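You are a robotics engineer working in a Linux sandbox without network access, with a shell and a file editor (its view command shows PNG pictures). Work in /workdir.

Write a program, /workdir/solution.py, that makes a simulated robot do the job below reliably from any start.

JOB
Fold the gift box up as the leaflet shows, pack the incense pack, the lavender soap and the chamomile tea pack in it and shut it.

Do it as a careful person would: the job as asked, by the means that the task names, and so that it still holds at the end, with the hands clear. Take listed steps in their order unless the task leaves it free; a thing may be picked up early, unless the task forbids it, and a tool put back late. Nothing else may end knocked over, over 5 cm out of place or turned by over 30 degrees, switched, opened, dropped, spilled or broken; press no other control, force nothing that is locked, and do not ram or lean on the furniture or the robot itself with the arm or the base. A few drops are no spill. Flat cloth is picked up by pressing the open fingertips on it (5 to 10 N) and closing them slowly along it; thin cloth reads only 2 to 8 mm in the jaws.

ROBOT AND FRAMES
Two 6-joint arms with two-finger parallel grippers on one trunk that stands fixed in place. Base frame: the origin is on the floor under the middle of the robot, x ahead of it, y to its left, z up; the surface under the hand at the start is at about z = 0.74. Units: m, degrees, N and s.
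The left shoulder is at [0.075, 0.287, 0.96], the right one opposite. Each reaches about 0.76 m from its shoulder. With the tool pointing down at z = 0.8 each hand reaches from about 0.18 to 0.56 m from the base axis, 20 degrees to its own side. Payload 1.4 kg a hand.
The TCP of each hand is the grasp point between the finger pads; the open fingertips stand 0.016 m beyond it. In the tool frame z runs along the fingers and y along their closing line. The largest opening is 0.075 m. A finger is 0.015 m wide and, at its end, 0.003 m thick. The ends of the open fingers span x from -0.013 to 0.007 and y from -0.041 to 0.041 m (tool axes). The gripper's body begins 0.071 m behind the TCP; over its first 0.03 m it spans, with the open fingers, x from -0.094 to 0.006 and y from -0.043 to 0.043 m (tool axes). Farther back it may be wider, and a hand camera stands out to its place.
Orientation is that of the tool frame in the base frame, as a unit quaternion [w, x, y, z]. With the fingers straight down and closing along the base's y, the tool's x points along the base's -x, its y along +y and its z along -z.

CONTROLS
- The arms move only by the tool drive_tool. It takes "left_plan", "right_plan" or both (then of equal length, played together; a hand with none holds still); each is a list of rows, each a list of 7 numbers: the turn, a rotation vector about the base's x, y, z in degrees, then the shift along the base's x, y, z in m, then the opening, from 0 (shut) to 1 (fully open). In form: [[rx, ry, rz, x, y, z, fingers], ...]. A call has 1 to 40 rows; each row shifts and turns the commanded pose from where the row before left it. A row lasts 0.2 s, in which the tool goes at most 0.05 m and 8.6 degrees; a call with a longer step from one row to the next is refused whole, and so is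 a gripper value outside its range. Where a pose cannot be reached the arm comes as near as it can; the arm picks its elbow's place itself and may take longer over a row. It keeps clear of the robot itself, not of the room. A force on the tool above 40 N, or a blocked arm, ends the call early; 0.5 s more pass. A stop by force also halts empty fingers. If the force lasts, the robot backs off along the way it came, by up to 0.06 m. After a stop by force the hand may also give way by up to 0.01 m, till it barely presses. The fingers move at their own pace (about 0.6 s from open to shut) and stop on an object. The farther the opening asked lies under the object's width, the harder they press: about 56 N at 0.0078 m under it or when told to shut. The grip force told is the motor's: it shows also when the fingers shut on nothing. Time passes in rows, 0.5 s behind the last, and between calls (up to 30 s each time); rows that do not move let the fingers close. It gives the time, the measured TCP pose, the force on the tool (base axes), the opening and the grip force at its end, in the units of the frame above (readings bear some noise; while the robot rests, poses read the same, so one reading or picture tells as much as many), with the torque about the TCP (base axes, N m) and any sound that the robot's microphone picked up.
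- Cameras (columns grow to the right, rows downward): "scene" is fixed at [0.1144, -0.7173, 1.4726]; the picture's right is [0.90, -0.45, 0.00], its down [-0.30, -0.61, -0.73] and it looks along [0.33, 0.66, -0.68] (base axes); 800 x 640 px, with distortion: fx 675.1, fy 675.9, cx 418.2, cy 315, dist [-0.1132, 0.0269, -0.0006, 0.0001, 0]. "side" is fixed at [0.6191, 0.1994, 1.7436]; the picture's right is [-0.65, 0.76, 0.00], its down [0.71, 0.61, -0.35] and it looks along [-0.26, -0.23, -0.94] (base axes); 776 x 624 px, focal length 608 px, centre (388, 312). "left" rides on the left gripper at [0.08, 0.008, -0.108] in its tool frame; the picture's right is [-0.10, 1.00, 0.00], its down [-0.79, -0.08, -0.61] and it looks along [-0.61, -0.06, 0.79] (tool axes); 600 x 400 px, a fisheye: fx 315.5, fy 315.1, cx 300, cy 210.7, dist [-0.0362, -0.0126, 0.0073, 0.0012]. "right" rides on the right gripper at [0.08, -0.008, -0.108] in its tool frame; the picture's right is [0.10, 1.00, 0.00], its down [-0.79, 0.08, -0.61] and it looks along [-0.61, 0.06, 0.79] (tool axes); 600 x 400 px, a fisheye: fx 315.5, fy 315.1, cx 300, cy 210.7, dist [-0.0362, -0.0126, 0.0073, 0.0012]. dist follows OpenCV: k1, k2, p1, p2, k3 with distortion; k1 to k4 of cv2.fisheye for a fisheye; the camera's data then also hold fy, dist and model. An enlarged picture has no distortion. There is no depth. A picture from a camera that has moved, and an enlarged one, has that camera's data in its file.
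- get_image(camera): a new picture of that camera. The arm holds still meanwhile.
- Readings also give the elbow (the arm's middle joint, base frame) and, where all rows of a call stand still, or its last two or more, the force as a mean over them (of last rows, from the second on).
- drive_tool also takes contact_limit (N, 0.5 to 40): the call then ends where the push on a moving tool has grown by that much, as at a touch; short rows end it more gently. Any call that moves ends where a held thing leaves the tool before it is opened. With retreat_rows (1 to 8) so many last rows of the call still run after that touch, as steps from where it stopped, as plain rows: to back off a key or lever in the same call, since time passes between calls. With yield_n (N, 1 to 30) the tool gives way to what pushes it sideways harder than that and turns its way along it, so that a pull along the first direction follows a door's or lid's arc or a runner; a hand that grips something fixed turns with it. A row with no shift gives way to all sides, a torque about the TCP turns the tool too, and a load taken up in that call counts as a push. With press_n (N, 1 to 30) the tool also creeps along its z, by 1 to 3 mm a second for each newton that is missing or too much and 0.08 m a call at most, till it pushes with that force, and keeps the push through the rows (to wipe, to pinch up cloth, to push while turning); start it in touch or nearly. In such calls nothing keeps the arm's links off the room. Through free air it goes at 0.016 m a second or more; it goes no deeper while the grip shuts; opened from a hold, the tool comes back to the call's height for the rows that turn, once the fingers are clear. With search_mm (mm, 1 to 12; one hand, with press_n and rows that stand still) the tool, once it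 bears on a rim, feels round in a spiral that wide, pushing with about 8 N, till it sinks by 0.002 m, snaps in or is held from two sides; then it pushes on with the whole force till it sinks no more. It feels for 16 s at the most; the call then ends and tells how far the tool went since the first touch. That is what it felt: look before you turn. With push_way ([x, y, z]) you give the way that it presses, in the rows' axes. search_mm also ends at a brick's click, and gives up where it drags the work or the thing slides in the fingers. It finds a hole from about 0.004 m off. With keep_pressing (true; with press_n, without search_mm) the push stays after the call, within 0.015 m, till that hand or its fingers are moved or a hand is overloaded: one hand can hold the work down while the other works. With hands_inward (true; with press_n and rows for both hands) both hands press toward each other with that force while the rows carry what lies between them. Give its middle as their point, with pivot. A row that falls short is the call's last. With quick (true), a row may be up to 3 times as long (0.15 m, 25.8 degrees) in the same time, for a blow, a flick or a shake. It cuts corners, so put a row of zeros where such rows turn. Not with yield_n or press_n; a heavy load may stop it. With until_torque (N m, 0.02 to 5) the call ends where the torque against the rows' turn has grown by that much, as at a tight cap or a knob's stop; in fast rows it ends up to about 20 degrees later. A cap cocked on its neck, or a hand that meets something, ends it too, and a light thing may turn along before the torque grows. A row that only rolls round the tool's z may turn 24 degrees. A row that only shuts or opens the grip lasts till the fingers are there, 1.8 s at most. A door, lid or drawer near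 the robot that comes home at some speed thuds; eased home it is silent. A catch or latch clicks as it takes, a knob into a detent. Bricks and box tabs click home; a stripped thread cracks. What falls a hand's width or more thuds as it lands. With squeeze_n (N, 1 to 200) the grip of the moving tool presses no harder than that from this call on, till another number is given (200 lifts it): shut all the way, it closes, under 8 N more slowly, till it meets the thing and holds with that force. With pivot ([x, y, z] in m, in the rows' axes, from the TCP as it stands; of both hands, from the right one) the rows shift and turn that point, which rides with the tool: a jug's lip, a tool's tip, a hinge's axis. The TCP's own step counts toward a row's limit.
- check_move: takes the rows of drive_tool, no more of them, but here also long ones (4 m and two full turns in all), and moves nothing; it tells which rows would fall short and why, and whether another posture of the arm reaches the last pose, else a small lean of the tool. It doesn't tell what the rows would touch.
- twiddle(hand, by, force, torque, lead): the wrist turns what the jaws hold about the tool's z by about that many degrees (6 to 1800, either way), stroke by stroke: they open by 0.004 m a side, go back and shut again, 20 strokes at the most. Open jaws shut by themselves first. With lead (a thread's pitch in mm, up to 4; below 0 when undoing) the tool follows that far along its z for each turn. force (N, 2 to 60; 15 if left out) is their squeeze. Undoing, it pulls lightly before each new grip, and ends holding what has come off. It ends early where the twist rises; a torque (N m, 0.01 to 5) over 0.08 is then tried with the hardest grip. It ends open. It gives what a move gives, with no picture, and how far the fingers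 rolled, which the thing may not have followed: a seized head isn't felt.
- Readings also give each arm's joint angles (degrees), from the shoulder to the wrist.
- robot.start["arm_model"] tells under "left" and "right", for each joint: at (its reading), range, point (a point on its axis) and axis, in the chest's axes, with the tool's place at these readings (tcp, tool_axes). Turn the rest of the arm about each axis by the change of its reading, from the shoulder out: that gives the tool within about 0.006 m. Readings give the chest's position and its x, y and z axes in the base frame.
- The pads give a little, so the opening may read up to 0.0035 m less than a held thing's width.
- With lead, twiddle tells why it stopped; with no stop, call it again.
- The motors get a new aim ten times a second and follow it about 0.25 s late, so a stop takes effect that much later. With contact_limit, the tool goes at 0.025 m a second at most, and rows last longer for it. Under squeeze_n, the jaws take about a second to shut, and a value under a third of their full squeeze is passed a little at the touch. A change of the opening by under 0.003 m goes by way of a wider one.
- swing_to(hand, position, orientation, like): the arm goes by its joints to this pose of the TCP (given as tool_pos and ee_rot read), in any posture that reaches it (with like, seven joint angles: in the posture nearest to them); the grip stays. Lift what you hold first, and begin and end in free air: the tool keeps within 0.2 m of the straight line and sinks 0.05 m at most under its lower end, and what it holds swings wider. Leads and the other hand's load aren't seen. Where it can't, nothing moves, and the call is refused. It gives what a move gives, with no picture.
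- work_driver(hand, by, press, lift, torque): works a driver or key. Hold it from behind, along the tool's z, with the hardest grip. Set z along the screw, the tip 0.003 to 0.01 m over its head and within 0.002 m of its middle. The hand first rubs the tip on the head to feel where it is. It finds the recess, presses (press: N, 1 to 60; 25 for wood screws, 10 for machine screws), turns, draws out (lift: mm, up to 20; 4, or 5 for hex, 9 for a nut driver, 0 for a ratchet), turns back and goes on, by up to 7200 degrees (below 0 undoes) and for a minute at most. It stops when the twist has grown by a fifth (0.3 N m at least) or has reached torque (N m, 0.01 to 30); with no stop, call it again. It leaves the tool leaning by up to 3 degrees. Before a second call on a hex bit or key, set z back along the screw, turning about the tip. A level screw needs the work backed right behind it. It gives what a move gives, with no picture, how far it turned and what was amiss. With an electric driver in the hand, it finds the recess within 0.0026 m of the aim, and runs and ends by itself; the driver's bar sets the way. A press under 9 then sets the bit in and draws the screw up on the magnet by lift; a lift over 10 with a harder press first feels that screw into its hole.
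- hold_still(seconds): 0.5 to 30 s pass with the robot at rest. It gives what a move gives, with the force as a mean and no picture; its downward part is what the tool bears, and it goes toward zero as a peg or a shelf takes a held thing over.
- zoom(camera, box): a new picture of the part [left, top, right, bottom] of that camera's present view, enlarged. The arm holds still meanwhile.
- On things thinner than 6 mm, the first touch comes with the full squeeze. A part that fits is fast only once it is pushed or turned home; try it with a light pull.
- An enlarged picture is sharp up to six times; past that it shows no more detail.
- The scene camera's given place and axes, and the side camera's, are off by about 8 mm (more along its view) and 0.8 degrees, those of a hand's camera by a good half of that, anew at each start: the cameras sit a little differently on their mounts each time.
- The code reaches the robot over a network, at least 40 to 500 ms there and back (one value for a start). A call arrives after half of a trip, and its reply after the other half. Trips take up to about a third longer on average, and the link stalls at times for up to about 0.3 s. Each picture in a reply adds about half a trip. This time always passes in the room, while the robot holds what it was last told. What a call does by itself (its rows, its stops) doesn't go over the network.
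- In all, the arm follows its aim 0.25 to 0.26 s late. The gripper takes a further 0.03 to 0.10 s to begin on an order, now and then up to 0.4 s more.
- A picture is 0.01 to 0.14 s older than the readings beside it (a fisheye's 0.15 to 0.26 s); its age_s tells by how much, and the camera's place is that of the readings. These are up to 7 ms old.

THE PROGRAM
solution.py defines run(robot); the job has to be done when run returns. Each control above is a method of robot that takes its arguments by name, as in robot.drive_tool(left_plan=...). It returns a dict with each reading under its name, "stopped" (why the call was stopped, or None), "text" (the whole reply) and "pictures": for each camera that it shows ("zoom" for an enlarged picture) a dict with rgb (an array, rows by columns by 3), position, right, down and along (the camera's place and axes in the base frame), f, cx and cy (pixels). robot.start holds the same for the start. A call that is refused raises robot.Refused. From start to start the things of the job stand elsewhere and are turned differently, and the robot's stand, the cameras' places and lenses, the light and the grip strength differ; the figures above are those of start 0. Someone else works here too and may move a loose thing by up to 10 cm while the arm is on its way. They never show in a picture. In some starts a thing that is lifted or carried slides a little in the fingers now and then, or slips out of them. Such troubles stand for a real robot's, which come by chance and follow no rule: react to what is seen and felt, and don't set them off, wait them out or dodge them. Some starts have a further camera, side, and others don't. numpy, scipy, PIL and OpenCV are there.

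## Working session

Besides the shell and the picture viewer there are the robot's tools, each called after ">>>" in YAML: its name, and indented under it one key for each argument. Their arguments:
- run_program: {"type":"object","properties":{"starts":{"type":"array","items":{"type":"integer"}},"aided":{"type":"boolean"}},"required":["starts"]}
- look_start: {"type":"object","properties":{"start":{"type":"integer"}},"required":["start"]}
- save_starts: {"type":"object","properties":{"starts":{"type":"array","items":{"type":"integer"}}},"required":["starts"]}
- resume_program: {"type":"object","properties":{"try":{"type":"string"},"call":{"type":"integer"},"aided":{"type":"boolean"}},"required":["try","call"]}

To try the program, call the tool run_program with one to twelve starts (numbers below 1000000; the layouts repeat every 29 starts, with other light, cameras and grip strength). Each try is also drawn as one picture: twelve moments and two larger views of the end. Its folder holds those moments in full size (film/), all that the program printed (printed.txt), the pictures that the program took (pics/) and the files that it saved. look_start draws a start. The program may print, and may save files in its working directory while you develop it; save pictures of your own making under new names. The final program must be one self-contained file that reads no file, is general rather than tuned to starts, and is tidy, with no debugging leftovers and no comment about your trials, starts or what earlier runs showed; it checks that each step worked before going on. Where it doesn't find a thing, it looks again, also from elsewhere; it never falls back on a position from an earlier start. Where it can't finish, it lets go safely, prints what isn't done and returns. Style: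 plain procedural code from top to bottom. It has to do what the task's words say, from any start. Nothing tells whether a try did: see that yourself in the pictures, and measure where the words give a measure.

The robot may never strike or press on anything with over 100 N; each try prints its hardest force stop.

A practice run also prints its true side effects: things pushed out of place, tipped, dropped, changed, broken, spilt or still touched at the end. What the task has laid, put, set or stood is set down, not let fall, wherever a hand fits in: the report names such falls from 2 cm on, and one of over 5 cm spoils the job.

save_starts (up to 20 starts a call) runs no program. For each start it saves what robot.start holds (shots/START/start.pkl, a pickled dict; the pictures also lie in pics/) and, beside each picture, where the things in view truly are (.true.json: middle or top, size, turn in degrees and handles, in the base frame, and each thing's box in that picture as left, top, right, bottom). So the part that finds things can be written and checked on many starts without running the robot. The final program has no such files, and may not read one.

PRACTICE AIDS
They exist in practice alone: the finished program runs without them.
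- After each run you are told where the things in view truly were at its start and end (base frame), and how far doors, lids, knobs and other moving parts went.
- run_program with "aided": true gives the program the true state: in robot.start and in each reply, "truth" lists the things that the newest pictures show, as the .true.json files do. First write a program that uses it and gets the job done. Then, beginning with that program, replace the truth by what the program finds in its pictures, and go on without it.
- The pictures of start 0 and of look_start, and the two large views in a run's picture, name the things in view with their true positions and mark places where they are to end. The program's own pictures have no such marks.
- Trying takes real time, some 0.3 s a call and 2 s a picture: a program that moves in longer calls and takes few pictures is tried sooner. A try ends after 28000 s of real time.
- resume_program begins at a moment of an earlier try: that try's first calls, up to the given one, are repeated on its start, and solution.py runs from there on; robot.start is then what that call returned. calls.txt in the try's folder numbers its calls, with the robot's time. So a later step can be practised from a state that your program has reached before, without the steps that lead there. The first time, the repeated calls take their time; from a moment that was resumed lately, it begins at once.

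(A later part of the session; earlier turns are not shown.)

```bash
cd /workdir && sed -n '/far side up 0/,/far side up 1/p' runs/062_start2/log.txt | grep -v " s0 " | cut -c1-125; for s in 4 19; do echo "-- $s"; sed -n '/far side up 0/,/ down /p' runs/062_start$s/log.txt | grep -v " s0 " | cut -c1-115 ; done; echo "-- 6";  sed -n '/far side up 0/,/far side up 2/p' runs/062_start6/log.txt | grep -v " s0 " | cut -c1-115; grep -h "height\|==" runs/062_start{4,6,19}/log.txt | cut -d' ' -f2- | tr '\n' ';' | sed 's/== clear[^;]*;//g; s/height //g'
```

```text
112 == fold the far side up 0
116 look#24 l n115 b0.00 d -3,-12,0 t 0,0,-2 est 267,-29,16 true 264,-24,17
116 >> right(row 11: the arm would meet the other arm; short by 0.004 m and 0.0 degrees)
122 look#25 r n121 b0.00 d 10,14,0 t 0,0,2 est 269,-15,18 true 264,-24,17
122 drag [ 33.9 -72.5] -3 [('l', '108,285,0', -137, '0,3,-9')]
131   s1 l w0.0 tip 134,224,6 e -18,27,10 F -2,5,4 | 
133   s2 154,195,0 l w0.0 tip 149,198,6 e -19,24,10 F -2,4,4 | 
135 >> left (row 10: the arm would meet the other arm; short by 0.004 m and 3.0 degrees)
138 >> left (row 1: the arm would meet the other arm; short by 0.011 m and 6.0 degrees)
138 >> left (row 1: the arm would meet the other arm; short by 0.011 m and 6.0 degrees)
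139 >> left (row 1: the arm would meet the other arm; short by 0.011 m and 6.0 degrees)
140 !! the arm cannot follow its path
140 == fold the far side up 1
-- 4
156 == fold the far side up 0
161 look#25 l n206 b0.00 d 1,9,0 t 0,0,1 est 412,-120,-22 true 412,-119,-22
166 look#26 r n146 b0.00 d -5,-9,0 t 0,-1,-1 est 405,-128,-23 true 412,-119,-22
166 drag [-34.6   4. ] 18 [('l', '93,303,0', 133, '3,0,-9')]
176   s1 l w0.0 tip -33,318,4 e 17,2,12 F 2,0,2 | 
178   s2 -51,316,0 l w0.0 tip -47,317,4 e 18,3,12 F 3,1,1 | 
183 look#27 l n192 b0.00 d -7,17,0 t 0,0,-1 est 375,-110,-5 true 390,-116,-3
186 look#28 r n162 b0.00 d -1,-3,0 t 0,0,0 est 382,-128,-5 true 390,-116,-3
186 drag [-40.4  30.8] 18 [('l', '93,303,0', -180, '3,0,-9'), ('r', '0,-199,0', 90, '0,-3,-9')]
198   s1 l w0.0 tip -38,341,3 e 17,-2,7 F 4,-1,0 | 
198   s1 r w0.0 tip 9,-173,4 e -6,-24,8 F -2,-4,5 | 
199   s2 -57,343,0 l w0.0 tip -52,344,3 e 18,0,7 F 3,0,1 | 
199   s2 16,-148,0 r w0.0 tip 14,-156,4 e -8,-28,8 F -2,-5,5 | 
204 look#29 l n177 b0.00 d -2,4,0 t 0,0,-2 est 344,-94,13 true 359,-85,16
214 look#30 r n81 b0.01 d -3,-6,2 t 0,-1,0 est 351,-97,15 true 359,-85,16
218 look#31 r n71 b0.01 d 0,-2,1 t 0,0,0 est 359,-84,16 true 359,-85,16
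225 down r w43.0 tip 119,-154,1 e 4,-3,10 F -4,1,3 | 
-- 19
145 == fold the far side up 0
150 look#24 l n180 b0.00 d -2,0,0 t 0,0,0 est 297,-200,-7 true 299,-202,-7
155 look#25 r n209 b0.00 d 4,4,0 t 0,0,0 est 300,-200,-7 true 299,-202,-7
155 drag [18.8 77.8] 15 [('l', '93,303,0', -180, '3,0,-9'), ('r', '0,-199,0', 90, '0,-3,-9')]
167   s1 l w0.1 tip 28,387,-2 e 10,-3,3 F 1,0,1 | 
167   s1 r w0.2 tip 47,-125,3 e -18,-21,7 F 0,-4,4 | 
168   s2 18,390,0 l w0.1 tip 20,391,-2 e 10,-2,2 F 1,0,0 | 
168   s2 67,-103,0 r w0.2 tip 59,-108,3 e -22,-21,7 F -3,-4,5 | 
174 look#26 l n173 b0.00 d 11,-1,1 t 0,0,3 est 328,-125,8 true 310,-126,5
180 look#27 r n209 b0.00 d -2,1,0 t 1,0,0 est 310,-125,5 true 310,-126,5
180 drag [34.1 31.3] 10 [('r', '-104,-165,0', 90, '-3,0,-9')]
191   s1 r w0.2 tip -40,-150,3 e -12,-3,6 F -5,1,4 | 
192   s2 -27,-147,0 r w0.2 tip -27,-147,3 e -10,-2,6 F -1,-2,4 | 
196 look#28 l n178 b0.00 d 3,6,0 t 0,0,0 est 341,-91,15 true 338,-99,15
205 look#29 r n77 b0.01 d -4,0,1 t 0,-1,0 est 339,-98,15 true 338,-99,15
211 look#30 r n69 b0.01 d 0,-1,0 t 0,0,0 est 342,-99,14 true 338,-99,15
218 down r w42.8 tip 119,-154,-1 e 2,-3,7 F 1,0,2 | 
-- 6
88 == fold the far side up 0
92 look#21 l n167 b0.00 d -1,6,0 t 0,0,2 est 306,-66,23 true 309,-69,22
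97 look#22 r n151 b0.00 d -5,-8,1 t 0,0,-2 est 306,-73,22 true 309,-69,22
97 drag [ 25.7 -29.7] -7 [('l', '108,285,0', -137, '0,3,-9')]
105   s1 l w0.0 tip 152,244,1 e -12,14,6 F -2,3,2 | 
107   s2 165,229,0 l w0.0 tip 164,231,1 e -9,14,6 F -1,3,3 | 
113 look#23 l n165 b0.00 d 39,-22,-1 t 0,0,-4 est 341,-91,15 true 310,-77,20
115 look#24 r n154 b0.00 d -1,-1,0 t 0,0,0 est 307,-82,19 true 310,-77,20
115 drag [ 28.8 -20. ] -4 [('r', '-104,-165,0', 90, '-3,0,-9')]
123   s1 r w0.0 tip -83,-174,1 e -7,3,4 F -1,1,3 | 
124   s2 -76,-178,0 r w0.0 tip -78,-177,2 e -8,4,5 F -2,1,2 | 
127 look#25 l n169 b0.00 d 36,-22,1 t 0,0,-6 est 341,-91,15 true 317,-76,22
132 look#26 r n154 b0.00 d 1,0,0 t 0,0,0 est 314,-81,21 true 317,-76,22
132 drag [ 20.9 -19.5] -6 [('l', '108,285,0', -137, '0,3,-9')]
140   s1 l w0.0 tip 144,257,1 e -14,16,5 F -4,2,3 | 
142   s2 158,240,0 l w0.0 tip 160,241,1 e -9,14,6 F -2,3,3 | 
148 look#27 l n169 b0.00 d 35,-18,0 t 0,0,-5 est 341,-91,15 true 318,-80,21
150 look#28 r n155 b0.00 d -1,2,0 t 0,0,0 est 314,-84,20 true 318,-80,21
150 drag [ 22.8 -15.5] -5 [('l', '60,215,0', 130, '1,-1,-10'), ('r', '-37,-160,0', -170, '1,0,-10')]
157   s1 l w0.0 tip 87,205,2 e -26,18,7 F -5,3,7 | 
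157   s1 r w0.0 tip -34,-167,2 e -13,15,7 F -3,3,9 | 
159   s2 114,187,0 l w0.0 tip 115,187,2 e -20,14,8 F -4,3,8 | 
159   s2 -21,-182,0 r w0.0 tip -21,-181,2 e -11,13,7 F -4,3,8 | 
162 look#29 l n186 b0.00 d 2,2,0 t 0,0,-2 est 341,-91,15 true 346,-89,17
171 look#30 r n71 b0.00 d -1,1,0 t -1,1,0 est 343,-93,17 true 346,-89,17
175 look#31 r n63 b0.00 d 0,-1,0 t 0,0,0 est 344,-90,18 true 346,-89,17
180 down r w43.1 tip 120,-154,1 e 3,-1,7 F -2,0,3 | 
184 look#32 r n67 b0.01 d 0,-1,0 t 0,0,0 est 344,-90,18 true 346,-89,17
189 down r w43.1 tip 114,-141,0 e 2,-2,8 F -3,0,4 | 
189 height -0.11
191 jaws r w0.1 tip 116,-141,1 e 4,-1,8 F 0,-1,4 | 
191 !! the ear slid out of the fingers
191 == fold the far side up 1
212 find_box [6190, 6189] est 343,-93,24 true 347,-94,24
217 look#37 r n159 b0.00 d -2,-2,1 t 1,0,0 est 343,-93,24 true 347,-94,24
225 look#38 l n178 b0.00 d -1,8,0 t 0,0,1 est 344,-91,25 true 347,-94,24
230 look#39 r n163 b0.00 d -4,-6,1 t 0,0,-1 est 345,-98,23 true 347,-94,24
230 drag [-0.7  8.2] -8 [('r', '104,-165,0', -180, '3,0,-9')]
236   s1 r w0.1 tip 96,-170,5 e 28,-2,12 F 3,0,2 | 
238   s2 67,-168,0 r w0.1 tip 71,-169,5 e 26,-3,12 F 5,0,2 | 
241 look#40 l n182 b0.00 d 22,1,0 t 0,0,-4 est 341,-91,15 true 331,-94,19
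244 look#41 r n161 b0.00 d 1,-1,0 t 0,0,0 est 330,-97,19 true 331,-94,19
244 drag [12.7  2.3] -4 [('l', '70,300,0', 131, '1,-1,-10'), ('r', '-37,-160,0', -169, '1,0,-10')]
251   s1 l w0.0 tip 90,302,2 e -25,6,6 F -4,0,8 | 
251   s1 r w0.1 tip -34,-156,3 e -2,-11,7 F -4,-2,9 | 
252   s2 117,296,0 l w0.0 tip 109,299,-1 e -27,8,4 F -5,2,5 | 
252   s2 -32,-144,0 r w0.1 tip -33,-153,3 e -3,-17,7 F -3,-3,8 | 
257 look#42 l n184 b0.00 d 12,0,0 t 0,0,-2 est 341,-91,15 true 336,-90,17
263 look#43 l n124 b0.00 d -3,-1,0 t 0,0,0 side-0(0) side+-0(0) est 333,-94,17 true 336,-90,17
272 look#44 r n73 b0.00 d -4,1,0 t -1,0,0 est 333,-94,17 true 336,-90,17
275 look#45 r n64 b0.00 d 0,-1,-1 t 0,0,0 est 335,-90,18 true 336,-90,17
281 down r w43.1 tip 118,-155,1 e 3,-2,9 F -3,1,5 | 
285 look#46 r n67 b0.01 d 0,-1,0 t 0,0,0 est 335,-90,18 true 336,-90,17
290 down r w42.6 tip 114,-141,1 e 3,-3,10 F -3,0,4 | 
290 height 0.26
292 jaws r w32.1 tip 117,-141,1 e 7,-3,10 F 1,0,3 | 
292 STOP stopped in row 12 (right hand): the held thing left the tool; the commanded
299 look#47 l n82 b0.01 d -16,7,-1 t -1,-1,-2 side--1(0) side+41(10) est 335,-90,18 true 343,-95,25
305 jaws l w0.0 tip 116,43,18 e 2,0,2 F 0,2,0 | side+10
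306 jaws r w41.7 tip 116,-142,27 e 12,-3,17 F 1,0,3 | 
310 !! the fingers missed the side
310 == fold the far side up 2
== find the blank 0;== fold the far side up 0;0.24;== fold the near side up 0;-0.03;== fold the near side up 1;0.12;== let go 0;== find the blank 0;== fold the far side up 0;-0.11;== fold the far side up 1;0.26;== fold the far side up 2;0.55;== fold the near side up 0;-0.05;== fold the near side up 1;2.69;2.36;-0.15;== let go 0;== find the blank 0;== fold the far side up 0;0.06;== fold the near side up 0;-0.27;== fold the near side up 1;-2.65;== fold the near side up 2;== let go 0;
```

```bash
cd /workdir && cat build.sh && wc -l fin/*.py
```

```text
#!/bin/bash
cd /workdir
if [ "$1" = final ]; then cat fin/[1-6]*.py | grep -v '#D$' > solution.py; else cat fin/[1-6]*.py fin/dev.py $1 > solution.py; fi
python3 -m py_compile solution.py
  161 fin/1_model.py
  310 fin/2_vision.py
  301 fin/3_motion.py
  623 fin/4_box.py
  227 fin/5_items.py
   56 fin/6_run.py
   43 fin/dev.py
 1721 total
run 043: pusher on sides too soft (30 mm lag at 6 N; reached 124; near side missed) -> use pinch-rotate for big creases. Ear push with holder OK (128->74). Drag converges slowly (slips 40%, lag 15 mm). tools/refit.py 043 "[-3]". tools/opt2.py = search helpers using steps.py.
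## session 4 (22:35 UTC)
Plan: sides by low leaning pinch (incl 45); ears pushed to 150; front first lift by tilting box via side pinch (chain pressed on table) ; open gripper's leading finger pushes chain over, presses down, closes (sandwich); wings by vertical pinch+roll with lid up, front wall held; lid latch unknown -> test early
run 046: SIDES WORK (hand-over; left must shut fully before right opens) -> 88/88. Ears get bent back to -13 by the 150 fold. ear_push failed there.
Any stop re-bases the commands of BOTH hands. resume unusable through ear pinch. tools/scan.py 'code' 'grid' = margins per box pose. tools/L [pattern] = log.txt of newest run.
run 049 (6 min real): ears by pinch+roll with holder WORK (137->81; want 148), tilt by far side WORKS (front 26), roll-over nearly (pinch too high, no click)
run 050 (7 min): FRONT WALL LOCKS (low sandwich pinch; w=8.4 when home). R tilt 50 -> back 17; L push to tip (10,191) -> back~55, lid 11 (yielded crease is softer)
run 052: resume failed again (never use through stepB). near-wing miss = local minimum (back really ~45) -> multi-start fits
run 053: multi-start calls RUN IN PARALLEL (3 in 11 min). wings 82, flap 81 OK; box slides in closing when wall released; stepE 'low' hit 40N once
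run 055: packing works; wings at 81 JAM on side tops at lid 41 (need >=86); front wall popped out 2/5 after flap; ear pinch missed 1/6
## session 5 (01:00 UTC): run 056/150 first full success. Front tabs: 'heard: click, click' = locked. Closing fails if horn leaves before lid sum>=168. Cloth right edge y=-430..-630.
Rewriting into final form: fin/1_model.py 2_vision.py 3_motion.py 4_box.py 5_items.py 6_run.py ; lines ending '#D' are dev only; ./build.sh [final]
fin/*.py written (untested) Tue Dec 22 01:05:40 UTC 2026
tools/dry2.py START [skip|retry] = dry run of fin/
tools/V RUN idx.. = overlay of logged views
tools/ed.py: sub(file, old, new, ...) ('a…b' = span)
## session 6 (02:20 UTC..): added crease silhouettes to edge fit (counts x3), ANYWHERE wide look, per-hand bias calibrate(), wide drag spots, stroke_inner_wall, shove, carry_in with put-back, ROOM checks. MOVE="{'inc':(x,y,yaw)}" env for dry2.
run 059 (aided): 4,7,8,13 OK; 2 (box moved by other to 284,19 -> can't follow path), 6 (soap near plate), 10 (ear) failed
```

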